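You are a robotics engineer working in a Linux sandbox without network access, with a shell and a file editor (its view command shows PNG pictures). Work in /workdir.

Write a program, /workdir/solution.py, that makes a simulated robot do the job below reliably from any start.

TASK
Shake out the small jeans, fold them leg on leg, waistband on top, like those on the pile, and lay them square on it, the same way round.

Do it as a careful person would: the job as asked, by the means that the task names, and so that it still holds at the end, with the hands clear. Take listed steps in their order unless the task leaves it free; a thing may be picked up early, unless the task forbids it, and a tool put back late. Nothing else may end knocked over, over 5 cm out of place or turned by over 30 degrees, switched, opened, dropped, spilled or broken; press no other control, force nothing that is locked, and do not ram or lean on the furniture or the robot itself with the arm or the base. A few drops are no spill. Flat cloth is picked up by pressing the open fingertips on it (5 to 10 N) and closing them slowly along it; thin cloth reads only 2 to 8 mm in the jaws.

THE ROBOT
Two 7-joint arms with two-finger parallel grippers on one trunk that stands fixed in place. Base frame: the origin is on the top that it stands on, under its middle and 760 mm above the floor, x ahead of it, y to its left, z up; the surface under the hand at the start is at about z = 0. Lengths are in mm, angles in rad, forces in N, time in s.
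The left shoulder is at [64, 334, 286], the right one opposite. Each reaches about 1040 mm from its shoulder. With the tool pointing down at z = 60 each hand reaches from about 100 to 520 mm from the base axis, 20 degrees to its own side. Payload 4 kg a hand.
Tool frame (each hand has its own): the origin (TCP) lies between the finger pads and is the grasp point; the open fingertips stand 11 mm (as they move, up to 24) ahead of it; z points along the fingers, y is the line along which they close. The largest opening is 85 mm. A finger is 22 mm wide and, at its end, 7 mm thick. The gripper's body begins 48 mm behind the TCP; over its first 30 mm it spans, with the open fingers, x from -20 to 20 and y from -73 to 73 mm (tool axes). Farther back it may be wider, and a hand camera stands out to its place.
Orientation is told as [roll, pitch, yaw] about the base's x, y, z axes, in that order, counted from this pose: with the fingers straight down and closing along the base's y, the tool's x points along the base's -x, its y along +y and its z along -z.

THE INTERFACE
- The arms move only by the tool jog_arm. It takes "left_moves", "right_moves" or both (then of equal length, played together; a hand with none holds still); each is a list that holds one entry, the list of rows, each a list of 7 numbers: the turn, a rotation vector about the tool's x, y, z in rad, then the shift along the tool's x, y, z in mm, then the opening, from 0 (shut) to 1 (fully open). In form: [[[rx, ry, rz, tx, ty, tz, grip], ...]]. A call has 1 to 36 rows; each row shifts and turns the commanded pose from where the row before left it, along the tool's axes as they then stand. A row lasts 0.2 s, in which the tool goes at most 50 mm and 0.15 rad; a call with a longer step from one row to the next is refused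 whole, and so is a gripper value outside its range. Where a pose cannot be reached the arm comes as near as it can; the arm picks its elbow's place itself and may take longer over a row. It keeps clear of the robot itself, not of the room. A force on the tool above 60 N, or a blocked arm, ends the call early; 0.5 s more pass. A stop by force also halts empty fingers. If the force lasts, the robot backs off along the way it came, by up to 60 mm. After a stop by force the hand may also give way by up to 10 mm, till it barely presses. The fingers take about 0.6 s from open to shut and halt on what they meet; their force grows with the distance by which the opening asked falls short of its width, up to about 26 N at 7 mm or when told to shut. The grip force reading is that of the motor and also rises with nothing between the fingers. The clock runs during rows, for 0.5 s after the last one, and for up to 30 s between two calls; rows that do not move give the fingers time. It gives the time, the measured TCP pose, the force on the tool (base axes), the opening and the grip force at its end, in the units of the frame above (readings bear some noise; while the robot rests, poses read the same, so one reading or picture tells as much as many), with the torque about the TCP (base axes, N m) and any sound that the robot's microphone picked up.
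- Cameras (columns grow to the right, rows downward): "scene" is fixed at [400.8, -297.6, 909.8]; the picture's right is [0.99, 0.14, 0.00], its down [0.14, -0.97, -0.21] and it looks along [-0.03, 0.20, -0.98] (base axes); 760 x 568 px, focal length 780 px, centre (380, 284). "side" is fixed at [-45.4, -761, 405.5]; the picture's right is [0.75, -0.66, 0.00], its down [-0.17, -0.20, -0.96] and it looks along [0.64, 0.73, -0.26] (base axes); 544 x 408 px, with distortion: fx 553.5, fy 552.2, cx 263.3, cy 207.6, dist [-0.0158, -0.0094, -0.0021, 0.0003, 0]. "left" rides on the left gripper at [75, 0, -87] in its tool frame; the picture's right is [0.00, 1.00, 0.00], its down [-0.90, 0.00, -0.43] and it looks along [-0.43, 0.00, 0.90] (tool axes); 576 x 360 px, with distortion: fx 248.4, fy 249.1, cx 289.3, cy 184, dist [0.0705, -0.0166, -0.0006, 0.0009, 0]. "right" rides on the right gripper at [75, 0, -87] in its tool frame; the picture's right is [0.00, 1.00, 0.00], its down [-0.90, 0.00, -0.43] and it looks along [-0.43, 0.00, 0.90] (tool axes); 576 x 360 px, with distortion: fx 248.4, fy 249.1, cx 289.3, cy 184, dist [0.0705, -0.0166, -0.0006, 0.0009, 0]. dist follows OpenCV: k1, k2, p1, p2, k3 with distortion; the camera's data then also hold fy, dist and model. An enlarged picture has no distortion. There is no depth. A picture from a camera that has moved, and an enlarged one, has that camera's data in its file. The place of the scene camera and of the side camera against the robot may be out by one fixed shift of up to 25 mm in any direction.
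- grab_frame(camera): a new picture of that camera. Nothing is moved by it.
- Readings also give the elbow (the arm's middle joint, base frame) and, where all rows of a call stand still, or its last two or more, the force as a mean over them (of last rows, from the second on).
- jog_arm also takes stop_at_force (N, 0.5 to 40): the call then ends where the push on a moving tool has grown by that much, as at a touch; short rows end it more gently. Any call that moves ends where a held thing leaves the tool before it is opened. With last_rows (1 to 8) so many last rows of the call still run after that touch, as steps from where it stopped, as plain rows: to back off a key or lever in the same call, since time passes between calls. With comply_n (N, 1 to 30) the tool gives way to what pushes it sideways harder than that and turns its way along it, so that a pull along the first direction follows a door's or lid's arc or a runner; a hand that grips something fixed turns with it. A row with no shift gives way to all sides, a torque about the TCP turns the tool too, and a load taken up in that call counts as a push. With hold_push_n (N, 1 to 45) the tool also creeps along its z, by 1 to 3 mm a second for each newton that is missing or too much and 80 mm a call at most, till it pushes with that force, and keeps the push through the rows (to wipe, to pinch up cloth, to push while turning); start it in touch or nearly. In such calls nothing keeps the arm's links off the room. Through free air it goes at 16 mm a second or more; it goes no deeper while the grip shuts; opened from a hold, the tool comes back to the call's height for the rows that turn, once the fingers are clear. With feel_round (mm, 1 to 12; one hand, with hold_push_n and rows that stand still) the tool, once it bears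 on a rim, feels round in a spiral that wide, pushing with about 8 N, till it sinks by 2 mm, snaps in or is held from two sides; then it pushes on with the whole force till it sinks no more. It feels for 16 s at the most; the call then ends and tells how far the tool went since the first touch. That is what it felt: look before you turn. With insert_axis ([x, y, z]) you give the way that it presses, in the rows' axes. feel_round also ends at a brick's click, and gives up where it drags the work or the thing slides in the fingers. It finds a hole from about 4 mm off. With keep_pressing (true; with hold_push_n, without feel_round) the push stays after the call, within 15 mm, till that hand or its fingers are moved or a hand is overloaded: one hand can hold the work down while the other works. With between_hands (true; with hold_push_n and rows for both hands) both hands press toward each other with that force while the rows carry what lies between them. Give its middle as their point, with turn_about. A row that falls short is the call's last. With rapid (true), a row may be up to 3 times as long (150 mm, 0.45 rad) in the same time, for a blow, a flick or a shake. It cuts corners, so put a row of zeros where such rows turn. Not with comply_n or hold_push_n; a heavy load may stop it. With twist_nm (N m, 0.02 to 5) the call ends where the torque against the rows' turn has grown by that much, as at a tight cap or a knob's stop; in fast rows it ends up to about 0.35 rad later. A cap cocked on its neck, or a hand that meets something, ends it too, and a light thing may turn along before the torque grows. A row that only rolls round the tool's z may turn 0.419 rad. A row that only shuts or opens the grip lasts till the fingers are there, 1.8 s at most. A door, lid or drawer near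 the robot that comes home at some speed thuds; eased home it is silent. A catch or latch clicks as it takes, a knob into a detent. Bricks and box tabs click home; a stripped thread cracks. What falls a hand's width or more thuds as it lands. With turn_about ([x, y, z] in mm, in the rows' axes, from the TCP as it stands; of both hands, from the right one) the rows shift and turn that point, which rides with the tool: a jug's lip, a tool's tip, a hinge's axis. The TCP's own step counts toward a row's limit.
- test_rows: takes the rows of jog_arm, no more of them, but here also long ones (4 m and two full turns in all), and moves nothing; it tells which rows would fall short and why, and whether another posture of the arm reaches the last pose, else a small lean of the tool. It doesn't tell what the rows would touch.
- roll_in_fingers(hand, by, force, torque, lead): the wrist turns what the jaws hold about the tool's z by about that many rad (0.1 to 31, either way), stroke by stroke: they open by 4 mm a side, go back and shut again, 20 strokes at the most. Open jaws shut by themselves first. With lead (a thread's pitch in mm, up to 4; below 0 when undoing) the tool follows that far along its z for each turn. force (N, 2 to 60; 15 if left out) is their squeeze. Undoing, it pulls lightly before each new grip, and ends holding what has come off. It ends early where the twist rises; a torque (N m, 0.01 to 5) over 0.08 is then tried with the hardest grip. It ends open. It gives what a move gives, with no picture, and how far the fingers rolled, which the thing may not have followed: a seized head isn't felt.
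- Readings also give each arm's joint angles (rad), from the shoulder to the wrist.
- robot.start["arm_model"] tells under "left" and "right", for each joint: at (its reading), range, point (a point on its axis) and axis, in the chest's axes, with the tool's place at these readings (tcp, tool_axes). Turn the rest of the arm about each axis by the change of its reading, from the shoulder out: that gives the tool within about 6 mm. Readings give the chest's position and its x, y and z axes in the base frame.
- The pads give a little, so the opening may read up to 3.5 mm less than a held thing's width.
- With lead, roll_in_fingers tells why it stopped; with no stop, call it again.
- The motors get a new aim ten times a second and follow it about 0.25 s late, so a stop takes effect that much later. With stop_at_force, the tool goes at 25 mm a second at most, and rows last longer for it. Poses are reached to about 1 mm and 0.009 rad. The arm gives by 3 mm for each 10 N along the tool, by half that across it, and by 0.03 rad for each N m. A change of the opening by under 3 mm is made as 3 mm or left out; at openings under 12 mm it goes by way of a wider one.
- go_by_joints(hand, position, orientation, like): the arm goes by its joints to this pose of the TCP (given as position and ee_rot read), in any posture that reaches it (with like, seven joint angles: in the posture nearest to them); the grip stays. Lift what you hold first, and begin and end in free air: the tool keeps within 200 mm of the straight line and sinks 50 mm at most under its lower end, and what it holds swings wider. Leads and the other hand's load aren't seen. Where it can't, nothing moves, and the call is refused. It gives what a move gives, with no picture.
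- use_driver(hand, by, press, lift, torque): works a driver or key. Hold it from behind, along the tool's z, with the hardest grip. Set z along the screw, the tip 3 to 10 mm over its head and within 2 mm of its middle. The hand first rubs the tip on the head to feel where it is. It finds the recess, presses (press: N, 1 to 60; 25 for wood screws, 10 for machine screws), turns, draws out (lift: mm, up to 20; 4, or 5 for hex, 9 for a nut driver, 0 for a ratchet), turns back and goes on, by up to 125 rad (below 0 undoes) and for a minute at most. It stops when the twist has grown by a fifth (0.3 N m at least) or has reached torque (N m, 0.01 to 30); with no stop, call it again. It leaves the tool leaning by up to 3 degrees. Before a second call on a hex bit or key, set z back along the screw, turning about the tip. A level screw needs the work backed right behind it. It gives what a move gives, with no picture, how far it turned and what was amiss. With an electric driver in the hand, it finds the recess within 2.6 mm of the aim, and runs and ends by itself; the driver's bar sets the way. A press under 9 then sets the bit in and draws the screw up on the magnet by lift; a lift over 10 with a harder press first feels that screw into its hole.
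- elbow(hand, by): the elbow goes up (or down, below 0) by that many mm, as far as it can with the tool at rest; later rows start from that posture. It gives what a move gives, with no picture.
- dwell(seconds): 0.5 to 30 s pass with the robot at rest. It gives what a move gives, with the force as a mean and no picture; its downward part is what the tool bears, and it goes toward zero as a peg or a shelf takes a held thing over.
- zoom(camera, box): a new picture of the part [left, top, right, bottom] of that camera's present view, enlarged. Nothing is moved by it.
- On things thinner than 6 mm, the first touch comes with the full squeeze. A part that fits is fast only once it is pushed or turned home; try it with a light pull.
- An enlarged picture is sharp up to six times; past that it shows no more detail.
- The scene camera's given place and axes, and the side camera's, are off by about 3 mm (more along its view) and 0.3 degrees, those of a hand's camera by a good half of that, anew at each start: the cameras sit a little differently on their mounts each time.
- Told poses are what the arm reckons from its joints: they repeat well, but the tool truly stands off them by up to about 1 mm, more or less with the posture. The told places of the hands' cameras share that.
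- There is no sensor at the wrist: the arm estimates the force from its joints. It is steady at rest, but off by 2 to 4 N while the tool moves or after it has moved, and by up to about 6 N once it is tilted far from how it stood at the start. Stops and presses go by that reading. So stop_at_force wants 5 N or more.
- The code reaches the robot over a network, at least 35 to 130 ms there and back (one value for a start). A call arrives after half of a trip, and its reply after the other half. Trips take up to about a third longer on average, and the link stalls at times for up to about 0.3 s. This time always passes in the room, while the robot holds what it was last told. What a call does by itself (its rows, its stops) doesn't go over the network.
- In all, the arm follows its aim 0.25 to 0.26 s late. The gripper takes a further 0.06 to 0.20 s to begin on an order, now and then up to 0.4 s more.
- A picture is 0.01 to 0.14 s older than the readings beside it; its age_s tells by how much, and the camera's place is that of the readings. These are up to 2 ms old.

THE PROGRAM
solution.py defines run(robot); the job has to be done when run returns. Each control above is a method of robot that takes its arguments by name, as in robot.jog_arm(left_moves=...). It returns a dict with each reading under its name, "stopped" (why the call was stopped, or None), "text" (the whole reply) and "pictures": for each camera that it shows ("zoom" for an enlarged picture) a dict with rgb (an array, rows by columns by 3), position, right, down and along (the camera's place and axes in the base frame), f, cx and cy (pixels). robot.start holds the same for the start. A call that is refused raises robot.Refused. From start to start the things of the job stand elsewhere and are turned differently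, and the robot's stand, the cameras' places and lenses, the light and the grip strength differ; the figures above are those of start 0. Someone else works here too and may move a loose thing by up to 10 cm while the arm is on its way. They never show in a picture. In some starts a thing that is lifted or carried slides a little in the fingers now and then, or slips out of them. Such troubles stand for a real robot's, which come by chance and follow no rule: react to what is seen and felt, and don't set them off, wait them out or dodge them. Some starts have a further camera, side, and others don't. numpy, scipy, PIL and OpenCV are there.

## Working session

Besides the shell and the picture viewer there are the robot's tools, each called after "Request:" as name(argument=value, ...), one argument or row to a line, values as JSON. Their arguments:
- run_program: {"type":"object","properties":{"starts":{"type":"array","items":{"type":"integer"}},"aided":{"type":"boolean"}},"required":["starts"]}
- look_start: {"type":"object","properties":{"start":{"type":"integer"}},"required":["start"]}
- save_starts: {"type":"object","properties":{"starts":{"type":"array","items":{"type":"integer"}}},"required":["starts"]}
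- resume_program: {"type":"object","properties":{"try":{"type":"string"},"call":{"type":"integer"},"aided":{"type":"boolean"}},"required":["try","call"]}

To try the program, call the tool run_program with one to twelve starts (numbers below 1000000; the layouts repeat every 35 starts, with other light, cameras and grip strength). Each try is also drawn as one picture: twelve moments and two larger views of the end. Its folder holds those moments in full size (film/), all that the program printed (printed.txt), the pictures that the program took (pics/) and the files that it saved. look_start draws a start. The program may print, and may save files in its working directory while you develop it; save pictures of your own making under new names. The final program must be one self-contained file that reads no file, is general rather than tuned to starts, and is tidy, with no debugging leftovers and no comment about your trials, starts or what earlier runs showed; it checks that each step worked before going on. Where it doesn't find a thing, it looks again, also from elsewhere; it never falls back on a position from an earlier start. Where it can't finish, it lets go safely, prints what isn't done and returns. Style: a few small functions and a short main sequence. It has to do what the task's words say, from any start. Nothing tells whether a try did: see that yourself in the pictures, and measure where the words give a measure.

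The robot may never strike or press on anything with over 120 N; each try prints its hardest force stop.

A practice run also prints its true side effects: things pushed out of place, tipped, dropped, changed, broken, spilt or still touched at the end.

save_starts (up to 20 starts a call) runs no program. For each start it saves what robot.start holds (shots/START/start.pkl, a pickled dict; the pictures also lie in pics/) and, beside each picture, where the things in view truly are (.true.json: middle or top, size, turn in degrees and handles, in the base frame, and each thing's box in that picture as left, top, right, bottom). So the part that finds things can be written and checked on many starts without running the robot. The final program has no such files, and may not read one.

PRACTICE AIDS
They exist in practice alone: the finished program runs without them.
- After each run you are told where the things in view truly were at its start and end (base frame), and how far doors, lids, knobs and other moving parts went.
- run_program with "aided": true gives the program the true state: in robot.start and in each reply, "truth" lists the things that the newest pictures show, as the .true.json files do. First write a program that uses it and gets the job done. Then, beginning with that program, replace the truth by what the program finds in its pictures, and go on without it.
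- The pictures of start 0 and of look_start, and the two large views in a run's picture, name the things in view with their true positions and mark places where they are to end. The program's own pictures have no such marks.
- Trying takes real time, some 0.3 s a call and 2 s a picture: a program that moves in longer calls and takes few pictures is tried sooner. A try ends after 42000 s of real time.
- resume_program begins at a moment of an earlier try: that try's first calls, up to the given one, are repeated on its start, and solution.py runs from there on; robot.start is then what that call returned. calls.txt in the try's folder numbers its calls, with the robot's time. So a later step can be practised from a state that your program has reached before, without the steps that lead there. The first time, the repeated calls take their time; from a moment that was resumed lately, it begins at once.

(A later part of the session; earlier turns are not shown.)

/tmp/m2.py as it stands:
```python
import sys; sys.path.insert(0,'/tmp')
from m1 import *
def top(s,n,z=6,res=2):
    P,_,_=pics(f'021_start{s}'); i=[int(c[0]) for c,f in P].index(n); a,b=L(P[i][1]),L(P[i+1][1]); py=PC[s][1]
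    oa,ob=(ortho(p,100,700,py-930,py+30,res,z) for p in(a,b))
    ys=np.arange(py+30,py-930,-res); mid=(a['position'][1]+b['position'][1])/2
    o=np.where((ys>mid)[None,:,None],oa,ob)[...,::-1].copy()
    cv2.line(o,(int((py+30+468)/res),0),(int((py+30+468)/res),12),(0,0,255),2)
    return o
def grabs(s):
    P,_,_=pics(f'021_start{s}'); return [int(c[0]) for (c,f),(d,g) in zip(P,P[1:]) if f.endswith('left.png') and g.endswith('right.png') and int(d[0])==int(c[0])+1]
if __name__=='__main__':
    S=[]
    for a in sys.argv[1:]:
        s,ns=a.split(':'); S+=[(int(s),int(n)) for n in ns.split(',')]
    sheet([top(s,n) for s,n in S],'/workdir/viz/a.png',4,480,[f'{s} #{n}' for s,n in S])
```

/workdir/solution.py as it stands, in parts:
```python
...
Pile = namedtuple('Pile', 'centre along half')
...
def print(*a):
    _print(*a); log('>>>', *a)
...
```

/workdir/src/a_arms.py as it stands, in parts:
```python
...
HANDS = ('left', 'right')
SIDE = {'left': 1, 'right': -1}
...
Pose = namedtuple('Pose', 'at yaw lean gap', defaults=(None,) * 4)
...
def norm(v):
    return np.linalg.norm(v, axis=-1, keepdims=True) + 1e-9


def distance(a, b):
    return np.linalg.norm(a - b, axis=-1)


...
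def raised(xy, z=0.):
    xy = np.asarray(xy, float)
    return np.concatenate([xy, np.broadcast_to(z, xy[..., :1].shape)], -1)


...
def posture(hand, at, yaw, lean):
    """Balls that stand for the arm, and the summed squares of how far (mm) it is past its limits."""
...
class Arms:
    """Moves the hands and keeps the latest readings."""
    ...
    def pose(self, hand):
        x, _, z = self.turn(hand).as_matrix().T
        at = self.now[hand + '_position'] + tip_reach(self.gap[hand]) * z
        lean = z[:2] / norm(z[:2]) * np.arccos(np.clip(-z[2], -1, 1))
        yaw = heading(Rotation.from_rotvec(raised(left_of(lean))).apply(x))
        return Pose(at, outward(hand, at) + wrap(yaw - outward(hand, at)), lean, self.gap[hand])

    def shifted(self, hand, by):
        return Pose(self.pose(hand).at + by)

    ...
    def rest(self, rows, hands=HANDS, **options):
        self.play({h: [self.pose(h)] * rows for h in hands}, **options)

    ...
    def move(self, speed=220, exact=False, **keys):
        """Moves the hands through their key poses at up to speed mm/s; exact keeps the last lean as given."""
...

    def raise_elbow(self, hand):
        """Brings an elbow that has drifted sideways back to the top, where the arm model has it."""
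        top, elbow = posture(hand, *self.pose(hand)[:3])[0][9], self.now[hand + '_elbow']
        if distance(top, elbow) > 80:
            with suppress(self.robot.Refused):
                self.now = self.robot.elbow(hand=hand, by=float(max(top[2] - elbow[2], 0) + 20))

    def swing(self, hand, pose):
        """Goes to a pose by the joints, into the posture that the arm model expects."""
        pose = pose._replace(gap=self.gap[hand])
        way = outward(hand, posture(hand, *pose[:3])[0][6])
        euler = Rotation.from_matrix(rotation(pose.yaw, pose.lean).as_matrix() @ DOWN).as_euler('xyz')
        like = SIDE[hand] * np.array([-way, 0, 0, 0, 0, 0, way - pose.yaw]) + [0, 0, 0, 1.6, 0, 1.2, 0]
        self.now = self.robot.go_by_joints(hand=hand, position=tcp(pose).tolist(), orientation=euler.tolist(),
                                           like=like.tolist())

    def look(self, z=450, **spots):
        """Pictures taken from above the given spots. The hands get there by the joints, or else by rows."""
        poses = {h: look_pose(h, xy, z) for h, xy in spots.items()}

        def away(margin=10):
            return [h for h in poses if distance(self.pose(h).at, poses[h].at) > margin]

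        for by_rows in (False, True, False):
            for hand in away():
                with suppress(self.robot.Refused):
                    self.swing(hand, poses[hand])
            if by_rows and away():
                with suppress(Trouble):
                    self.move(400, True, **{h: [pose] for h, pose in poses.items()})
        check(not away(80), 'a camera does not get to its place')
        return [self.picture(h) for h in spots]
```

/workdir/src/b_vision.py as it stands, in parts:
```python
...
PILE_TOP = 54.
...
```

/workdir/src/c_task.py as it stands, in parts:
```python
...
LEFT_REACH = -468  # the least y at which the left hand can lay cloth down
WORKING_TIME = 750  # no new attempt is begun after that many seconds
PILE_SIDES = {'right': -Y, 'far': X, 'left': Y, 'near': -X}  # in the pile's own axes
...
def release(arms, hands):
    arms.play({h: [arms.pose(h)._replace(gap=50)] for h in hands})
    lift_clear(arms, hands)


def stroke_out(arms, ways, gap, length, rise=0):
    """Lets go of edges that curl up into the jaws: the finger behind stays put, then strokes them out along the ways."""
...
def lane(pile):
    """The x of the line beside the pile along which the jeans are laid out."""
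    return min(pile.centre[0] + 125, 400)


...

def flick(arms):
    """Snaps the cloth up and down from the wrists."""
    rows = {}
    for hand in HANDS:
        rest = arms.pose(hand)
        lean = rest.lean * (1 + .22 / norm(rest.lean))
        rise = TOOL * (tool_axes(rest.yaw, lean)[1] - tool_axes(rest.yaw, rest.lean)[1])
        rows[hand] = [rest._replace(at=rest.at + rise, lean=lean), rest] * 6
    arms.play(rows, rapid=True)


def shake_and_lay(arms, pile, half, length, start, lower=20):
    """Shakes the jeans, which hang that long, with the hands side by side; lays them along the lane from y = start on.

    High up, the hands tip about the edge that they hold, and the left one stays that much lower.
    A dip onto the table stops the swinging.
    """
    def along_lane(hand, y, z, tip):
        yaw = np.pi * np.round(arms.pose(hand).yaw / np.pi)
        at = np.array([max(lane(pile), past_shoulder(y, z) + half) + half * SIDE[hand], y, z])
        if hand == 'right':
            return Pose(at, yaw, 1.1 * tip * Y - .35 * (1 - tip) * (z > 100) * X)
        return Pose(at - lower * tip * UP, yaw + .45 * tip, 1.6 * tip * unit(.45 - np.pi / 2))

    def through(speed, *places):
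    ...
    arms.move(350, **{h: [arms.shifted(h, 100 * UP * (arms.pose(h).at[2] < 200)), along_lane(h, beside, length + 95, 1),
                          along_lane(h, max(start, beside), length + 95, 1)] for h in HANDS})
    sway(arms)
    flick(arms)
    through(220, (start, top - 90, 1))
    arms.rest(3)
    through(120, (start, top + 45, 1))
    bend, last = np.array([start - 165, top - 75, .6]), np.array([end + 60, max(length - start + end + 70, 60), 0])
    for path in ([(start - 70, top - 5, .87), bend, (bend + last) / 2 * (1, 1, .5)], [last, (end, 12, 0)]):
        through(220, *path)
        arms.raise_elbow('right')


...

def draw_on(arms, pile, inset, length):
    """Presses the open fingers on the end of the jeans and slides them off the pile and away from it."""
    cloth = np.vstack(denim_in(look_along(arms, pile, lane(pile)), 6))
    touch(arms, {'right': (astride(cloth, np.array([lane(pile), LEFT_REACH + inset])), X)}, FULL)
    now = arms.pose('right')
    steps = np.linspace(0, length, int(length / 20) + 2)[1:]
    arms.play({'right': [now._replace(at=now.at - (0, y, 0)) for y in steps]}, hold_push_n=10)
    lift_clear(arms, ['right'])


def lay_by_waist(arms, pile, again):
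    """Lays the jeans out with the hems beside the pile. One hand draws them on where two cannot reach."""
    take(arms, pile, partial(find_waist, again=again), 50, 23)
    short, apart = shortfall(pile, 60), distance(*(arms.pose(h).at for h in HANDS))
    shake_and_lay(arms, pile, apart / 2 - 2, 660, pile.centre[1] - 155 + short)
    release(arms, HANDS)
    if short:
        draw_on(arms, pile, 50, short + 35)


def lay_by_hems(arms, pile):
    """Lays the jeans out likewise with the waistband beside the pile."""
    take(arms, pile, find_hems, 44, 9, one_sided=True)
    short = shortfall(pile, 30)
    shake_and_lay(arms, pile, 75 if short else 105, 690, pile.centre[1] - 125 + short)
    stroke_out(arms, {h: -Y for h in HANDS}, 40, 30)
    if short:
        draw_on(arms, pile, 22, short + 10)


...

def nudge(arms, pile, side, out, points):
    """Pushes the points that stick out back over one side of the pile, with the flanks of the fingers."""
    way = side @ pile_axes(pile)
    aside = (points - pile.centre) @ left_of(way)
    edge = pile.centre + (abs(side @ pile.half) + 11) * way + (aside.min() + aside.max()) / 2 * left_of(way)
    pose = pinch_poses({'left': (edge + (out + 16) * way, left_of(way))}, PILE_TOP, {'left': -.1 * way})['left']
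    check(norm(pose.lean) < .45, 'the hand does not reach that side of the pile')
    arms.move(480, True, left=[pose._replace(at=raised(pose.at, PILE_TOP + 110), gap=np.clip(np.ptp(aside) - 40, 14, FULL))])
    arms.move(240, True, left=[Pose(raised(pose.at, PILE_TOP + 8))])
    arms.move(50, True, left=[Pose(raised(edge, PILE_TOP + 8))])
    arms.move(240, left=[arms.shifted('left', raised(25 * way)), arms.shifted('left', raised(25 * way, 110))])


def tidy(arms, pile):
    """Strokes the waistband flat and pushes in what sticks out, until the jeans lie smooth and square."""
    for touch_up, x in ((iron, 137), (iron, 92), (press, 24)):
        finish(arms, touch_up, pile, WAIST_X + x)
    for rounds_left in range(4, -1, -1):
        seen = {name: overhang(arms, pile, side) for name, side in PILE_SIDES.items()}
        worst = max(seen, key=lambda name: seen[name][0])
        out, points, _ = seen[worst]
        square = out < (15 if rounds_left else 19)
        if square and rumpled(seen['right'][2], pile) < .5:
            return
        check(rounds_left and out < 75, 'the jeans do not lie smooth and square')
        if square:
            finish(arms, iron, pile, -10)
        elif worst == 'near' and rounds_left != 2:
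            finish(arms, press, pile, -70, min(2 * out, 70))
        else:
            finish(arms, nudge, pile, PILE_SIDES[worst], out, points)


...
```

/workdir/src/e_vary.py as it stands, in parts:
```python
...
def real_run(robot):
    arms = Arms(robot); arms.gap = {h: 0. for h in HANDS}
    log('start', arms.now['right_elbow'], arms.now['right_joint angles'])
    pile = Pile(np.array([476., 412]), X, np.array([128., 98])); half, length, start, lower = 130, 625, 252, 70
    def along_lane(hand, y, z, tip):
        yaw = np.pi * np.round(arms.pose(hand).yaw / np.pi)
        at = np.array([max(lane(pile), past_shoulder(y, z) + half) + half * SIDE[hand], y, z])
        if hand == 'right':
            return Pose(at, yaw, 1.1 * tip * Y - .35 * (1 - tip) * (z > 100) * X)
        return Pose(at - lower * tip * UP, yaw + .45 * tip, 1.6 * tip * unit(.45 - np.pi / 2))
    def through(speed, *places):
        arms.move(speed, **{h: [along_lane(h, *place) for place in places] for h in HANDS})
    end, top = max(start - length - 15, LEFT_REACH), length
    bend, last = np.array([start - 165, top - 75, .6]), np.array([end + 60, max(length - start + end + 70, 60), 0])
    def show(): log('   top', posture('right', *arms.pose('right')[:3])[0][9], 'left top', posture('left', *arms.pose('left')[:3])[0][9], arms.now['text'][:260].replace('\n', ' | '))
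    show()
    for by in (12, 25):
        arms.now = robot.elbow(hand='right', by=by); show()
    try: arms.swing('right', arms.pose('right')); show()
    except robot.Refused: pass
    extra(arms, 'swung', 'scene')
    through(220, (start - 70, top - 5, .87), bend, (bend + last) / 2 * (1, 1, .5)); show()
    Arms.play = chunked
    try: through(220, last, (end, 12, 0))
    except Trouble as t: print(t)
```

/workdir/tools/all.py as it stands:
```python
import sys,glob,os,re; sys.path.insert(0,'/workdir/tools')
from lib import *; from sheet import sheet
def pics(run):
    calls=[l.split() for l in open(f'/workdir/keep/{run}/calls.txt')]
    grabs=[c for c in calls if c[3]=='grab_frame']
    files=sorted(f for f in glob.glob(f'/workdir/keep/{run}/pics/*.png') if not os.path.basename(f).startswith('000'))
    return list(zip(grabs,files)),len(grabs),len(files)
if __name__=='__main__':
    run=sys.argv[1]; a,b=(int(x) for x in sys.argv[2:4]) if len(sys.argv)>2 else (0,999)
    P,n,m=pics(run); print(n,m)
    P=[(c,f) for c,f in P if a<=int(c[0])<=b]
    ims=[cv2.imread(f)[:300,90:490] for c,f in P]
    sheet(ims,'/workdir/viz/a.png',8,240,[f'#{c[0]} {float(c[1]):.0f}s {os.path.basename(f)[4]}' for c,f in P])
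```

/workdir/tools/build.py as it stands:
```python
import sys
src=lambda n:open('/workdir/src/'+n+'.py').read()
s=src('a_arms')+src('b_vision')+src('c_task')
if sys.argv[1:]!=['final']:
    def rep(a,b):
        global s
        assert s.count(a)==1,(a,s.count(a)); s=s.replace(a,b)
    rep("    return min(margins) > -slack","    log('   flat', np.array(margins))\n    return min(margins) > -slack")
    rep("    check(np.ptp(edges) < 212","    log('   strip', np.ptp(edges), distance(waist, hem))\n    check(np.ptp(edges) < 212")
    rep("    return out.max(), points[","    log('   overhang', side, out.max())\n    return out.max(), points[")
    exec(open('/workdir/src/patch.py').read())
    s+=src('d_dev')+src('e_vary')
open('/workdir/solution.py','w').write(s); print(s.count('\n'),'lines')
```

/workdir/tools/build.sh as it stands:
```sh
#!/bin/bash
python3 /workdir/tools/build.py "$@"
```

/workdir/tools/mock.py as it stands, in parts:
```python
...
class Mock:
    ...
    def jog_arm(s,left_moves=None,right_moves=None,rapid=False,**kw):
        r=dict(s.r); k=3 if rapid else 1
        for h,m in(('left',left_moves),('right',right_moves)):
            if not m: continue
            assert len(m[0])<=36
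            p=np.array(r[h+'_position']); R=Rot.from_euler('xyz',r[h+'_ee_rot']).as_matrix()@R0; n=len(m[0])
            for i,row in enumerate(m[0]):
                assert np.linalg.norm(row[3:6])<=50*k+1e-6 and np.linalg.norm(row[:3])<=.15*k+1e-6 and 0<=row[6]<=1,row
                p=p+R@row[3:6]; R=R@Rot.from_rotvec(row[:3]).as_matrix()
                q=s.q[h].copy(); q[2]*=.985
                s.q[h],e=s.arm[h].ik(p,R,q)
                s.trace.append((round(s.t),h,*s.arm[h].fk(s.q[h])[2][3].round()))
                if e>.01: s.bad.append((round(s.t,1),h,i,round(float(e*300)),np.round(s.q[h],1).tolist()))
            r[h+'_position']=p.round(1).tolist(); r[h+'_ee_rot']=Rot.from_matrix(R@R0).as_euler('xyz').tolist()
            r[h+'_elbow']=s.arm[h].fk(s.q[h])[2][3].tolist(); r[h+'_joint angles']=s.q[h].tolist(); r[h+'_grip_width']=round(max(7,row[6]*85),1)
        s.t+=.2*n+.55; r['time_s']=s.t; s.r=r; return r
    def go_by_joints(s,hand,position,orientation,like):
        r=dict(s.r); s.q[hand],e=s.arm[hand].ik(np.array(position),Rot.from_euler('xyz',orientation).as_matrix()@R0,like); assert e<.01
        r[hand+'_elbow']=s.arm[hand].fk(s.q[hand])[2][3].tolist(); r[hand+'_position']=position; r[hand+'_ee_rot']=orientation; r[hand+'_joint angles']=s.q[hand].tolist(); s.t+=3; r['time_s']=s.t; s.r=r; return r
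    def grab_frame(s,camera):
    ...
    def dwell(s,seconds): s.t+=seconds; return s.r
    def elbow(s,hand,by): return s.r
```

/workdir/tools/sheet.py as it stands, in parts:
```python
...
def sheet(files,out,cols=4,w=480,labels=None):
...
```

```bash
cd /workdir; python3 - <<'E'
def edit(p,*pairs):
    s=open(p).read()
    for a,b in pairs:
        assert s.count(a)==1,(a,s.count(a)); s=s.replace(a,b)
    open(p,'w').write(s)
s=open('src/a_arms.py').read()
old=s[s.index("    def raise_elbow"):s.index("    def swing")]
edit('src/a_arms.py',(old,''),
('''    def swing(self, hand, pose):
        """Goes to a pose by the joints, into the posture that the arm model expects."""''',
'''    def swing(self, hand, pose, roll=0.):
        """Goes to a pose by the joints, into the posture that the arm model expects, the upper arm rolled inward by roll."""'''),
("np.array([-way, 0, 0, 0, 0, 0, way - pose.yaw])","np.array([-way - roll, 0, -roll, 0, 0, 0, way - pose.yaw])"),
('''    def look(self, z=450''','''    def tuck_elbow(self, always=False):
        """Rolls the right upper arm back, with the tool in its place, where the elbow would else swing out into the room."""
        _, tilt, roll = self.now['right_joint angles'][:3]
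        if always or (tilt > -.12 and roll < -1.15):
            with suppress(self.robot.Refused):
                self.swing('right', self.pose('right'), .4)

    def look(self, z=450'''))
edit('src/c_task.py',
('''    flick(arms)
    through(220, (start, top - 90, 1))
''','''    flick(arms)
    arms.tuck_elbow()
    through(220, (start, top - 90, 1))
    arms.tuck_elbow()
'''),
('''    for path in ([(start - 70, top - 5, .87), bend, (bend + last) / 2 * (1, 1, .5)], [last, (end, 12, 0)]):
        through(220, *path)
        arms.raise_elbow('right')
''','''    through(220, (start - 70, top - 5, .87), bend, (bend + last) / 2 * (1, 1, .5))
    arms.tuck_elbow(always=True)
    through(220, last, (end, 12, 0))
'''))
edit('tools/mock.py',("q=s.q[h].copy(); q[2]*=.985\n                s.q[h],e=s.arm[h].ik(p,R,q)",
"""for t in (.67,.33,0):
                    s.q[h],e=s.arm[h].ik(p-t*(R@Rot.from_rotvec(row[:3]).as_matrix().T@row[3:6]),R@Rot.from_rotvec(-t*np.array(row[:3])).as_matrix(),s.q[h])"""),
("        r=dict(s.r); s.q[hand],e=","        q0=s.q[hand]; r=dict(s.r); s.q[hand],e="),
("        r[hand+'_elbow']=s.arm[hand].fk(s.q[hand])[2][3].tolist(); r[hand+'_position']=position","""        F=[s.arm[hand].fk(q0+(s.q[hand]-q0)*t) for t in np.linspace(0,1,13)]; s.trace+=[(round(s.t),hand,*f[2][3].round()) for f in F]
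        if np.linalg.norm(F[0][0]-F[-1][0])<10: s.devs=getattr(s,'devs',[])+[max((f[0]-F[0][0] for f in F),key=np.linalg.norm).round().astype(int).tolist()]
        r[hand+'_elbow']=s.arm[hand].fk(s.q[hand])[2][3].tolist(); r[hand+'_position']=position"""))
E
printf '\nBATCH, REAL_CAP = "b24", 1e9\ndef vary(v): return {}\n' > src/e_vary.py; tools/build.sh final
cat > /tmp/m8.py <<'E'
import sys,re,glob,os; sys.path.insert(0,'/workdir/tools'); sys.path.insert(0,'/tmp')
from lib import *; from mock import Mock; from m4 import PL; from m6 import gap
G={'__name__':'s'}; exec(open(sys.argv[2] if len(sys.argv)>2 else '/workdir/solution.py').read(),G); globals().update({k:G[k] for k in 'Pose X Y rotation tcp Arms Pile HANDS SIDE shake_and_lay release stroke_out unit'.split()})
L=int(sys.argv[1]); C=np.array(PL[L],float); pile=Pile(C,X,np.array([130,99.]))
def swivel(A,q,amount):
    p,R,_,_=A.fk(q)
    last=None
    for _ in range(int(abs(amount)/.05)):
        t,Q,P,Ax=A.fk(q); J=np.vstack([np.cross(Ax,t-P).T/300,Ax.T]); n=np.linalg.svd(J)[2][-1]
        n*=np.sign(n@last) if last is not None else np.sign(n[2]*amount); last=n
        q,_=A.ik(p,R,q+.05*n)
    return q
for name,half,length,d,lower in(('legs',130,625,160,70),('waist',88,660,155,20),('hems',105,690,125,20)):
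    for amount,flip in [(a,0) for a in (-3,-2.2,-1.5,-.8,0,1)]+[(a,1) for a in (-1,0,.7,1.4,2.1) if name=='legs']:
        m=Mock(L); arms=Arms(m); G['park'](arms); arms.gap={h:0. for h in HANDS}
        sw=G['sway']
        def sway(arms):
            A=m.arm['right']; arms.swing('right',arms.pose('right')); q=swivel(A,m.q['right'],amount)
            if flip: q=np.array([q[0]-np.pi,-q[1],(q[2]+2*np.pi)%(2*np.pi)-np.pi,*q[3:]]); q,_=A.ik(*A.fk(m.q['right'])[:2],np.clip(q,-3,3))
            m.q['right']=q; m.trace=[]; m.devs=[]; m.bad=[]; m.E0=A.fk(q)[2][3].round(); m.q0=q[:3].round(1); sw(arms)
        G['sway']=sway
        arms.move(400,**{h:[Pose((400+half*SIDE[h],C[1]-200,200),0.,np.zeros(2),0.)] for h in HANDS})
        try: shake_and_lay(arms,pile,half,length,C[1]-d,lower); E1=np.round(arms.now['right_elbow']); (stroke_out(arms,{h:-Y for h in HANDS},40,30) if name=='hems' else release(arms,HANDS))
        except G['Trouble'] as t: print(t)
        G['sway']=sw
        T=[t for t in m.trace if t[1]=='right']; k=min(T,key=lambda t:gap(t[2:],C))
        print(name,m.q0,m.E0,'gap',round(gap(k[2:],C)),'at',k[0],np.array(k[2:]),'end',E1,'devs',m.devs,[b[:4] for b in m.bad[:2]])
E
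(python3 /tmp/m8.py 14 tools/old/final21.py > /tmp/o_old.txt 2>&1 &); python3 /tmp/m8.py 14 | sed -E 's/ +/ /g; s/\. / /g'; echo OLD; sed -E 's/ +/ /g; s/\. / /g' /tmp/o_old.txt | cut -c1-90
```

```text
1095 lines
legs [ 0.7 0.7 -2.1] [ 272 -170 612.] gap 141 at 26 [ 54 -357 706.] end [ 292 -350 637.] devs [[-68, 39, -123], [0, 0, 0]] []
legs [ 0.6 0.6 -1.6] [ 243 -212 646.] gap 141 at 26 [ 54 -357 706.] end [ 292 -350 637.] devs [[-17, 24, -65], [0, 0, 0]] []
legs [ 0.7 0.4 -1.1] [ 203 -229 668.] gap 139 at 14 [ 140 -366 698.] end [ 292 -350 637.] devs [[-6, 15, -73], [0, 0, 0]] []
legs [ 0.8 0.4 -0.6] [ 164 -229 681.] gap 140 at 26 [ 54 -358 706.] end [ 292 -350 637.] devs [[-5, 14, -66], [0, 0, 0]] []
legs [1.1 0.3 0 ] [ 126 -216 686.] gap 155 at 26 [ 53 -343 706.] end [ 292 -350 637.] devs [[0, 0, 0]] []
legs [1.5 0.3 0.8] [ 85 -185 680.] gap 44 at 23 [ 107 -456 685.] end [ 292 -350 637.] devs [[-4, -6, 15]] []
legs [-2.5 -0.4 2.4] [ 162 -229 682.] gap 155 at 26 [ 53 -343 706.] end [ 292 -350 637.] devs [] [(23.1, 'right', 12, 21)]
legs [-2.1 -0.3 -3 ] [ 108 -206 685.] gap 140 at 26 [ 54 -358 706.] end [ 292 -350 637.] devs [[-14, -31, 43], [0, 0, 0]] []
legs [-1.9 -0.3 -2.6] [ 88 -188 681.] gap 140 at 26 [ 54 -358 706.] end [ 292 -350 637.] devs [[-11, -34, 49], [0, 0, 0]] []
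legs [-1.7 -0.4 -2.1] [ 67 -157 670.] gap 105 at 23 [ 71 -393 702.] end [ 292 -350 637.] devs [[-1, -3, -26]] []
legs [-1.6 -0.5 -1.6] [ 58 -114 647.] gap 154 at 26 [ 47 -344 706.] end [ 292 -350 637.] devs [[-5, -7, 16]] []
waist [ 0.6 0.7 -2 ] [ 287 -192 613.] gap 150 at 35 [ 290 -395 632.] end [ 288 -393 634.] devs [[-63, 50, -129], [0, 0, 0]] []
waist [ 0.5 0.6 -1.5] [ 252 -229 647.] gap 147 at 14 [ 214 -381 674.] end [ 288 -393 634.] devs [[-14, 29, -70], [0, 0, 0]] []
waist [ 0.6 0.4 -1.1] [ 212 -241 668.] gap 139 at 14 [ 144 -368 697.] end [ 288 -393 634.] devs [[-5, 19, -80], [0, 0, 0]] []
waist [ 0.7 0.4 -0.6] [ 174 -237 680.] gap 150 at 14 [ 109 -349 704.] end [ 288 -393 634.] devs [[-3, 17, -66], [0, 0, 0]] []
waist [1 0.3 0 ] [ 137 -220 685.] gap 151 at 32 [ 291 -394 632.] end [ 288 -393 634.] devs [[0, 0, 0]] []
waist [1.4 0.4 0.8] [ 99 -185 679.] gap 151 at 32 [ 291 -394 632.] end [ 288 -393 634.] devs [[0, 0, 1]] []
hems [ 0.6 0.7 -2 ] [ 276 -196 621.] gap 153 at 36 [ 292 -385 632.] end [ 290 -361 637.] devs [[-60, 55, -127], [0, 0, 0]] []
hems [ 0.5 0.5 -1.5] [ 241 -233 653.] gap 142 at 14 [ 194 -384 681.] end [ 290 -361 637.] devs [[-11, 30, -64], [0, 0, 0]] []
hems [ 0.6 0.4 -1.1] [ 202 -244 673.] gap 132 at 14 [ 136 -373 698.] end [ 290 -361 637.] devs [[-4, 18, -68], [0, 0, 0]] []
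hems [ 0.8 0.3 -0.6] [ 164 -241 684.] gap 147 at 14 [ 93 -351 705.] end [ 290 -361 637.] devs [[-3, 17, -63], [0, 0, 0]] []
hems [1 0.3 0 ] [ 128 -226 688.] gap 153 at 33 [ 292 -385 632.] end [ 290 -361 637.] devs [[0, 0, 0]] []
hems [1.4 0.3 0.8] [ 91 -193 682.] gap 153 at 33 [ 292 -385 632.] end [ 290 -361 637.] devs [[1, 0, 1]] []
OLD
```

```bash
cd /workdir; cat > tools/ed.py <<'E'
def edit(p,*pairs):
    s=open(p).read()
    for a,b in pairs:
        assert s.count(a)==1,(a,s.count(a)); s=s.replace(a,b)
    open(p,'w').write(s)
E
python3 - <<'E'
import sys; sys.path.insert(0,'tools'); from ed import edit
s=open('src/a_arms.py').read()
edit('src/a_arms.py',(s[s.index("    def tuck_elbow"):s.index("    def look(")],'''    def tuck_elbow(self, roll=0.):
        """Brings the right elbow back to the top and rolls it inward, so that it does not swing out into the room."""
        top = posture('right', *self.pose('right')[:3])[0][9]
        with suppress(self.robot.Refused):
            for _ in range(6):
                if distance(top, self.now['right_elbow']) > 70:
                    self.now = self.robot.elbow(hand='right', by=25)
            self.swing('right', self.pose('right'), roll)

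'''))
edit('src/c_task.py',('''    arms.tuck_elbow()
    through(220, (start, top - 90, 1))
    arms.tuck_elbow()
    arms.rest(3)
''','''    through(220, (start, top - 90, 1))
    arms.tuck_elbow()
'''),("arms.tuck_elbow(always=True)","arms.tuck_elbow(.4)"))
edit('tools/mock.py',("    def elbow(s,hand,by): return s.r","""    def elbow(s,hand,by):
        A=s.arm[hand]; q=s.q[hand]; p,R,P,_=A.fk(q); z0=P[3][2]
        for _ in range(200):
            t,Q,P,Ax=A.fk(q); n=np.linalg.svd(np.vstack([np.cross(Ax,t-P).T/300,Ax.T]))[2][-1]
            c=max((A.ik(p,R,q+k*n)[0] for k in(-.04,.04)),key=lambda c:A.fk(c)[2][3][2])
            if A.fk(c)[2][3][2]<P[3][2]+.02 or P[3][2]>z0+by: break
            q=c
        s.q[hand]=q; r=dict(s.r); r[hand+'_elbow']=A.fk(q)[2][3].tolist(); r[hand+'_joint angles']=q.tolist(); s.t+=1.5; s.r=r; s.devs=getattr(s,'devs',[])+['e']; return r"""))
E
tools/build.sh final; (python3 /tmp/m8.py 18 > /tmp/o18.txt 2>&1 &); python3 /tmp/m8.py 14 | sed -E 's/ +/ /g; s/\. / /g'; sleep 3; echo 18; sed -E 's/ +/ /g; s/\. / /g; s/ at .* devs//' /tmp/o18.txt | cut -c1-120;  echo OLD; sed -E 's/ +/ /g; s/\. / /g' /tmp/o_old.txt | grep -o "gap [0-9]*" | tr '\n' ' '
```

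```text
1095 lines
legs [ 0.7 0.7 -2.1] [ 272 -170 612.] gap 151 at 34 [ 49 -347 706.] end [ 292 -350 637.] devs ['e', 'e', 'e', 'e', 'e', 'e', [0, 0, -2], [0, 0, 0]] []
legs [ 0.6 0.6 -1.6] [ 243 -212 646.] gap 150 at 14 [ 206 -372 679.] end [ 292 -350 637.] devs ['e', 'e', [0, 0, -1], [0, 0, 0]] []
legs [ 0.7 0.4 -1.1] [ 203 -229 668.] gap 139 at 14 [ 140 -366 698.] end [ 292 -350 637.] devs ['e', [0, 0, -1], [0, 0, 0]] []
legs [ 0.8 0.4 -0.6] [ 164 -229 681.] gap 151 at 14 [ 95 -347 705.] end [ 292 -350 637.] devs ['e', [0, 0, 0], [0, 0, 0]] []
legs [1.1 0.3 0 ] [ 126 -216 686.] gap 151 at 25 [ 49 -347 706.] end [ 292 -350 637.] devs [[0, 0, -1], [0, 0, 0]] []
legs [1.5 0.3 0.8] [ 85 -185 680.] gap 151 at 25 [ 49 -347 706.] end [ 292 -350 637.] devs [[5, 3, -12], [0, 0, 0]] []
legs [-2.5 -0.4 2.4] [ 162 -229 682.] gap 151 at 25 [ 49 -347 706.] end [ 292 -350 637.] devs [[-406, -1118, 35], [0, 0, 0]] []
legs [-2.1 -0.3 -3 ] [ 108 -206 685.] gap 151 at 25 [ 49 -347 706.] end [ 292 -350 637.] devs [[-18, -28, 44], [0, 0, 0]] []
legs [-1.9 -0.3 -2.6] [ 88 -188 681.] gap 151 at 25 [ 49 -347 706.] end [ 292 -350 637.] devs [[-15, -30, 48], [0, 0, 0]] []
legs [-1.7 -0.4 -2.1] [ 67 -157 670.] gap 151 at 26 [ 49 -347 706.] end [ 292 -350 637.] devs ['e', [-19, -27, 42], [0, 0, 0]] []
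legs [-1.6 -0.5 -1.6] [ 58 -114 647.] gap 151 at 28 [ 49 -347 706.] end [ 292 -350 637.] devs ['e', 'e', [-17, -28, 44], [0, 0, 0]] []
waist [ 0.6 0.7 -2 ] [ 287 -192 613.] gap 151 at 42 [ 290 -394 632.] end [ 288 -393 634.] devs ['e', 'e', 'e', 'e', 'e', [0, 6, -20], [0, 0, 0]] []
waist [ 0.5 0.6 -1.5] [ 252 -229 647.] gap 147 at 14 [ 214 -381 674.] end [ 288 -393 634.] devs ['e', 'e', [0, 0, 0], [0, 0, 0]] []
waist [ 0.6 0.4 -1.1] [ 212 -241 668.] gap 139 at 14 [ 144 -368 697.] end [ 288 -393 634.] devs ['e', [0, 0, -1], [0, 0, 0]] []
waist [ 0.7 0.4 -0.6] [ 174 -237 680.] gap 150 at 14 [ 109 -349 704.] end [ 288 -393 634.] devs ['e', [0, 0, -1], [0, 0, 0]] []
waist [1 0.3 0 ] [ 137 -220 685.] gap 151 at 34 [ 290 -394 632.] end [ 288 -393 634.] devs [[0, 0, -1], [0, 0, 0]] []
waist [1.4 0.4 0.8] [ 99 -185 679.] gap 151 at 34 [ 290 -394 632.] end [ 288 -393 634.] devs [[4, 2, -9], [0, 0, 0]] []
hems [ 0.6 0.7 -2 ] [ 276 -196 621.] gap 153 at 43 [ 292 -385 632.] end [ 290 -361 637.] devs ['e', 'e', 'e', 'e', 'e', [-1, 0, -1], [0, 0, 0]] []
hems [ 0.5 0.5 -1.5] [ 241 -233 653.] gap 142 at 14 [ 194 -384 681.] end [ 290 -361 637.] devs ['e', 'e', [0, 0, -1], [0, 0, 0]] []
hems [ 0.6 0.4 -1.1] [ 202 -244 673.] gap 132 at 14 [ 136 -373 698.] end [ 290 -361 637.] devs ['e', [0, 0, 0], [0, 0, 0]] []
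hems [ 0.8 0.3 -0.6] [ 164 -241 684.] gap 147 at 14 [ 93 -351 705.] end [ 290 -361 637.] devs ['e', [0, 0, 0], [0, 0, 0]] []
hems [1 0.3 0 ] [ 128 -226 688.] gap 153 at 35 [ 292 -385 632.] end [ 290 -361 637.] devs [[0, 1, -2], [0, 0, 0]] []
hems [1.4 0.3 0.8] [ 91 -193 682.] gap 153 at 35 [ 292 -385 632.] end [ 290 -361 637.] devs [[8, 4, -17], [0, 0, 0]] []
18
legs [ 0.8 0.8 -2 ] [ 272 -142 597.] gap 116 ['e', 'e', 'e', 'e', 'e', 'e', [0, 1, -4], [0, 0, 0]] []
legs [ 0.7 0.6 -1.5] [ 246 -184 634.] gap 116 ['e', 'e', [0, 0, 0], [0, 0, 0]] []
legs [ 0.8 0.5 -1.1] [ 209 -201 658.] gap 116 ['e', [0, 0, 0], [0, 0, 0]] []
legs [ 0.9 0.4 -0.6] [ 170 -203 672.] gap 116 ['e', [0, 0, 0], [0, 0, 0]] []
legs [1.1 0.4 0 ] [ 130 -192 678.] gap 116 [[0, 1, -2], [0, 0, 0]] []
legs [1.5 0.4 0.8] [ 85 -162 671.] gap 116 [[5, 3, -16], [0, 0, 0]] []
legs [-2.4 -0.4 2.4] [ 169 -203 672.] gap 106 ['e', [-391, -1195, 91], [0, 0, 0]] []
legs [-2 -0.4 -3 ] [ 111 -183 677.] gap 109 [[-31, -53, 99], [0, 0, 0]] []
legs [-1.9 -0.4 -2.6] [ 90 -167 673.] gap 110 [[-26, -56, 102], [0, 0, 0]] []
legs [-1.7 -0.5 -2.1] [ 66 -136 660.] gap 107 ['e', [-26, -54, 96], [0, 0, 0]] []
legs [-1.6 -0.6 -1.6] [ 55 -94 634.] gap 107 ['e', 'e', [-26, -54, 96], [0, 0, 0]] []
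waist [ 0.7 0.7 -2 ] [ 288 -163 598.] gap 116 ['e', 'e', 'e', 'e', 'e', 'e', [-1, 1, -2], [0, 0, 0]] []
waist [ 0.6 0.6 -1.5] [ 257 -200 635.] gap 116 ['e', 'e', [0, 0, -1], [0, 0, 0]] []
waist [ 0.7 0.5 -1 ] [ 219 -212 658.] gap 116 ['e', [0, 0, 0], [0, 0, 0]] []
waist [ 0.8 0.4 -0.6] [ 181 -210 671.] gap 116 ['e', [0, 0, -1], [0, 0, 0]] []
waist [1.1 0.4 0 ] [ 142 -196 676.] gap 116 [[0, 1, -3], [0, 0, 0]] []
waist [1.4 0.4 0.8] [ 100 -161 670.] gap 116 [[4, 3, -13], [0, 0, 0]] []
hems [ 0.7 0.7 -2 ] [ 276 -163 607.] gap 116 ['e', 'e', 'e', 'e', 'e', [-1, 0, -1], [0, 0, 0]] []
hems [ 0.7 0.6 -1.5] [ 245 -201 641.] gap 116 ['e', 'e', [0, 0, -1], [0, 0, 0]] []
hems [ 0.7 0.5 -1 ] [ 208 -214 663.] gap 115 ['e', [0, 0, 0], [0, 0, 0]] []
hems [ 0.9 0.4 -0.5] [ 171 -213 675.] gap 116 ['e', [0, 0, 0], [0, 0, 0]] []
hems [1.1 0.4 0 ] [ 132 -201 680.] gap 116 [[0, 1, -3], [0, 0, 0]] []
hems [1.4 0.4 0.8] [ 90 -169 673.] gap 116 [[7, 4, -20], [0, 0, 0]] []
OLD
gap 44 gap 1 gap 1 gap 8 gap 149 gap 13 gap 164 gap 164 gap 164 gap 24 gap 164 gap 22 gap 0 gap 0 gap 25 gap 128 gap 149 gap 14 gap 0 gap 22 gap 34 gap 133 gap 160 
```

```bash
cd /workdir; sed -n '159,192p;367,380p' keep/021_start231/calls.txt | awk '{printf "%s:%s:%s ", $1,$2,$4}'; echo; python3 tools/all.py 021_start231 159 200; grep -n "def shortfall" -A5 src/c_task.py
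```

```text
159:359.4:grab_frame 160:359.4:grab_frame 161:359.6:grab_frame 162:359.7:grab_frame 163:362.0:jog_arm 164:363.2:jog_arm 165:364.6:jog_arm 166:367.6:jog_arm 167:368.6:jog_arm 168:374.2:jog_arm 169:375.4:jog_arm 170:381.7:jog_arm 171:381.8:grab_frame 172:381.9:grab_frame 173:384.4:jog_arm 174:385.6:jog_arm 175:387.0:jog_arm 176:389.8:jog_arm 177:390.7:jog_arm 178:393.0:jog_arm 179:396.5:jog_arm 180:409.4:jog_arm 181:412.6:jog_arm 182:414.3:jog_arm 183:415.5:jog_arm 184:417.3:jog_arm 185:421.1:jog_arm 186:424.1:jog_arm 187:425.6:jog_arm 188:434.1:go_by_joints 189:437.9:go_by_joints 190:442.1:go_by_joints 191:443.8:go_by_joints 192:443.9:grab_frame 367:858.8:grab_frame 368:858.9:grab_frame 369:862.3:jog_arm 370:864.2:jog_arm 371:865.6:jog_arm 372:872.8:jog_arm 373:874.4:jog_arm 374:877.8:jog_arm 375:885.8:jog_arm 376:886.6:jog_arm 377:888.3:jog_arm 378:889.5:jog_arm 379:894.8:go_by_joints 380:898.2:go_by_joints 
69 69
331:def shortfall(pile, slight):
332-    """By how much the left hand fails to lay the whole jeans beside the pile; 0 if that is slight."""
333-    short = LEFT_REACH + 830 - pile.centre[1]
334-    return short if short > slight else 0
335-
336-
```

View /workdir/viz/a.png

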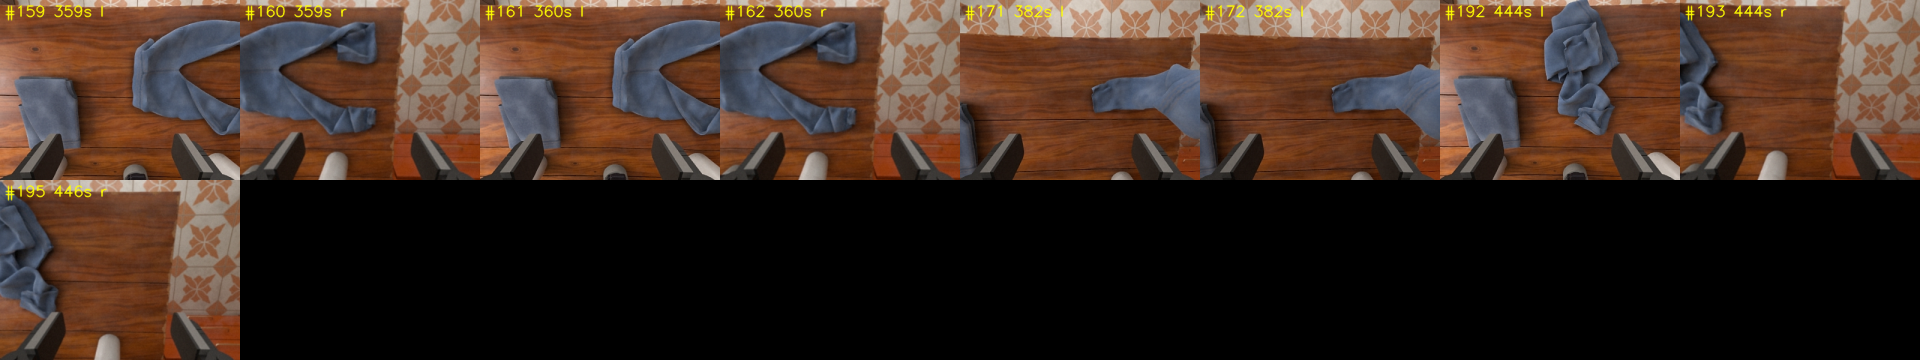

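```bash
cd /workdir; python3 - <<'E'
import sys; sys.path.insert(0,'/tmp')
from m2 import *
S=[]
for s in (225,226,227,228,229,230,232,233):
    g=[n for n in grabs(s) if n<135]; g=[n for i,n in enumerate(g) if i==0 or n-g[i-1]>4]; S+=[(s,n) for n in g[-2:]]
sheet([top(s,n)[40:260] for s,n in S],'/workdir/viz/a.png',4,480,[f'{s} #{n}' for s,n in S])
E
```

```text
(no output)
```

View /workdir/viz/a.png

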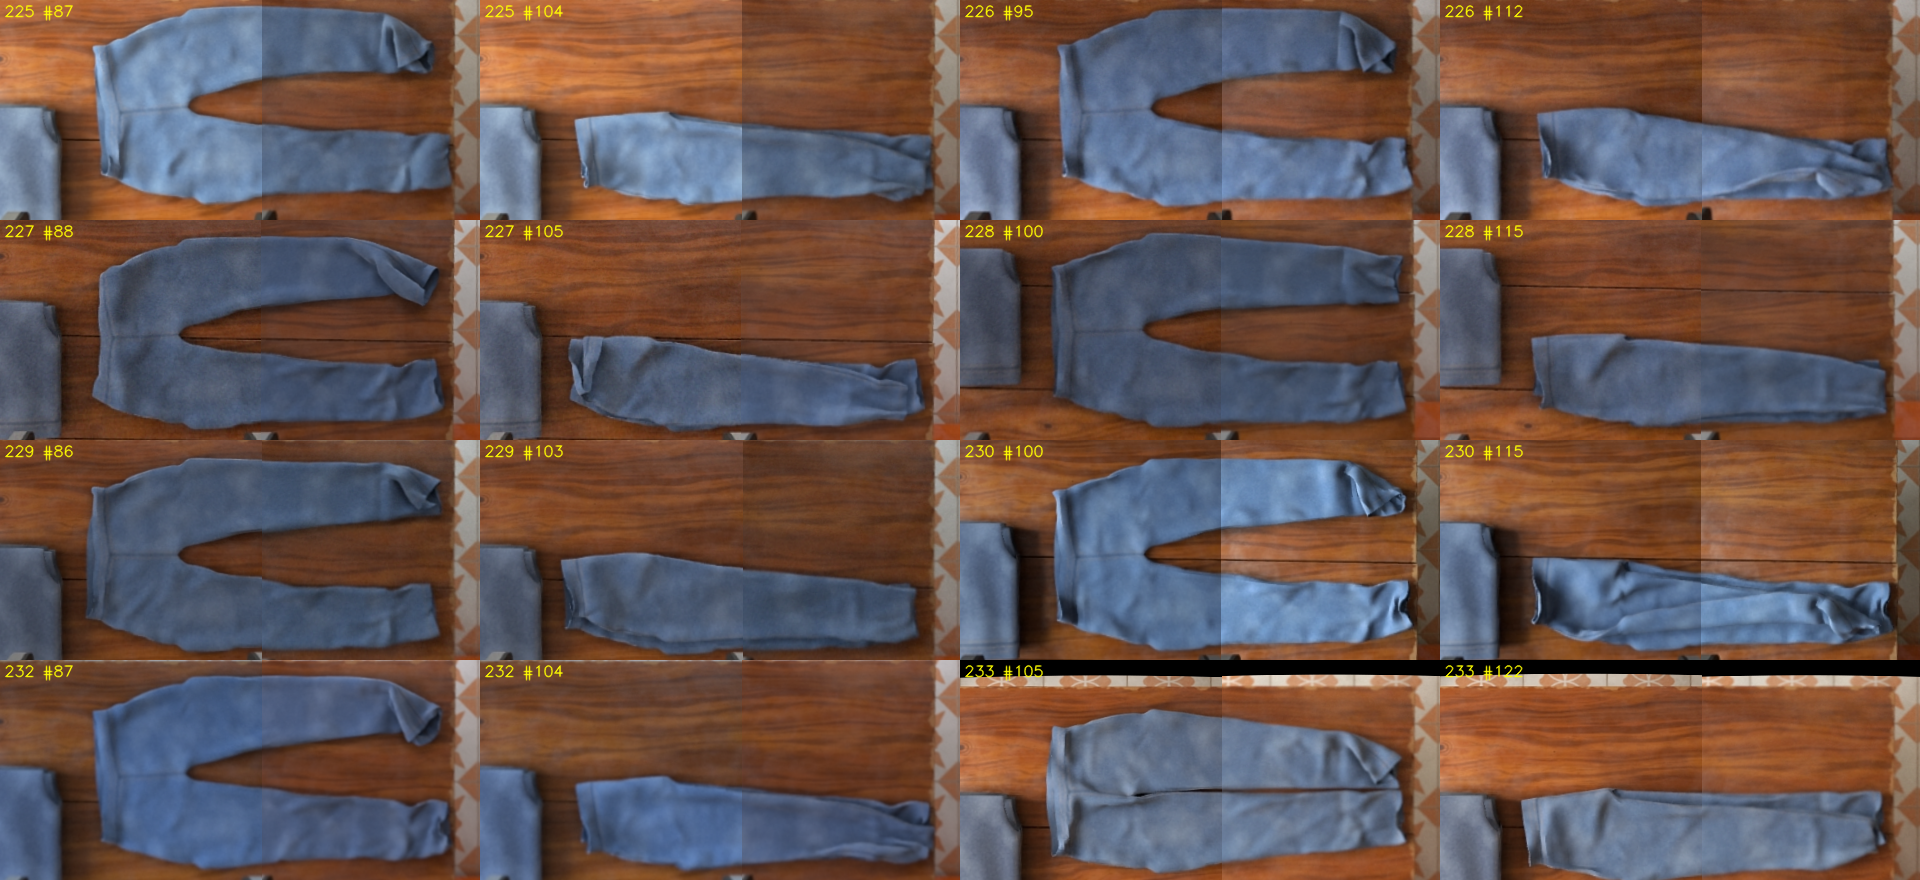

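```bash
cd /workdir; python3 - <<'E'
import sys; sys.path.insert(0,'tools'); from ed import edit
edit('src/c_task.py',
('''    """By how much the left hand fails to lay the whole jeans beside the pile; 0 if that is slight."""
    short = LEFT_REACH + 830 - pile.centre[1]
    return short if short > slight else 0
''','''    """How far to shift a lay whose end the left hand cannot reach: not at all, or so that it begins well on the pile."""
    short = LEFT_REACH + 830 - pile.centre[1]
    return max(short, 190) if short > slight else 0
'''),
("draw_on(arms, pile, 50, short + 35)","draw_on(arms, pile, end + 50, short + 35)"),
("draw_on(arms, pile, 22, short + 10)","draw_on(arms, pile, end + 22, short + 10)"),
("    shake_and_lay(arms, pile, apart / 2 - 2,","    end = shake_and_lay(arms, pile, apart / 2 - 2,"),
("    shake_and_lay(arms, pile, 75 if short","    end = shake_and_lay(arms, pile, 75 if short"),
("    through(220, last, (end, 12, 0))\n","    through(220, last, (end, 12, 0))\n    return end\n"),
("    A dip onto the table stops the swinging.\n","    A dip onto the table stops the swinging. Tells the y at which the hands end.\n"),
('''def draw_on(arms, pile, inset, length):
    """Presses the open fingers on the end of the jeans and slides them off the pile and away from it."""''',
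'''def draw_on(arms, pile, y, length):
    """Presses the open fingers on the jeans at y and slides them off the pile and away from it."""'''),
("np.array([lane(pile), LEFT_REACH + inset])","np.array([lane(pile), y])"),
("now.at - (0, y, 0)) for y in steps","now.at - (0, step, 0)) for step in steps"),
('''def nudge(arms, pile, side, out, points):
    """Pushes the points that stick out back over one side of the pile, with the flanks of the fingers."""''',
'''def nudge(arms, pile, side, out, points, depth):
    """Pushes the points that stick out back over one side of the pile, and by depth more, as the cloth springs back."""'''),
("left=[Pose(raised(edge, PILE_TOP + 8))])","left=[Pose(raised(edge - depth * way, PILE_TOP + 8))])"),
("arms.shifted('left', raised(25 * way)), arms.shifted('left', raised(25 * way, 110))])","arms.shifted('left', raised((25 + depth) * way, z)) for z in (0, 110)])"),
("square = out < (15 if rounds_left else 19)","square = out < 15"),
("elif worst == 'near' and rounds_left != 2:","elif worst == 'near' and rounds_left % 2 == 0:"),
("PILE_SIDES[worst], out, points)","PILE_SIDES[worst], out, points, 30 - 6 * rounds_left)"),
("WORKING_TIME = 750","WORKING_TIME = 800"))
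E
cat > src/e_vary.py <<'E'

BATCH, REAL_CAP = 'b24', 1e9
def vary(v): return {}
def real_run(robot):
    arms = Arms(robot); arms.gap = {h: 0. for h in HANDS}
    pile = Pile(np.array([476., 412]), X, np.array([128., 98]))
    shake_and_lay(arms, pile, 130, 625, 252, 70); release(arms, HANDS)
E
tools/build.sh
```

```text
1179 lines
```

Request:
resume_program(
  try="021_start224",
  call=37,
)

```text
start 224: the program ran to its end; ended at 122 s after 17 calls; force stops 0; side effects: none; picture: runs/024_start224/film.png
truly, at the start (base frame, mm): small blue jeans middle [650.0, -41.0, 27.0], its own corners (two of the hem, then the upper outer ends) [[646.0, -197.0, 19.0], [709.0, -102.0, 24.0], [730.0, 24.0, 10.0], [651.0, -63.0, 6.0]], the middle of its top edge [650.0, 0.0, 2.0], 26% lying open; folded small jeans middle [475.0, 414.0, 40.0], turned 91.0 degrees; folded small jeans middle [481.0, 418.0, 13.0], turned 89.0 degrees
truly, at the end (base frame, mm): small blue jeans middle [397.0, -170.0, 12.0], its own corners (two of the hem, then the upper outer ends) [[211.0, -397.0, 30.0], [573.0, -286.0, 36.0], [536.0, 118.0, 22.0], [292.0, 116.0, 27.0]], the middle of its top edge [412.0, 125.0, 2.0], 58% lying open
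```

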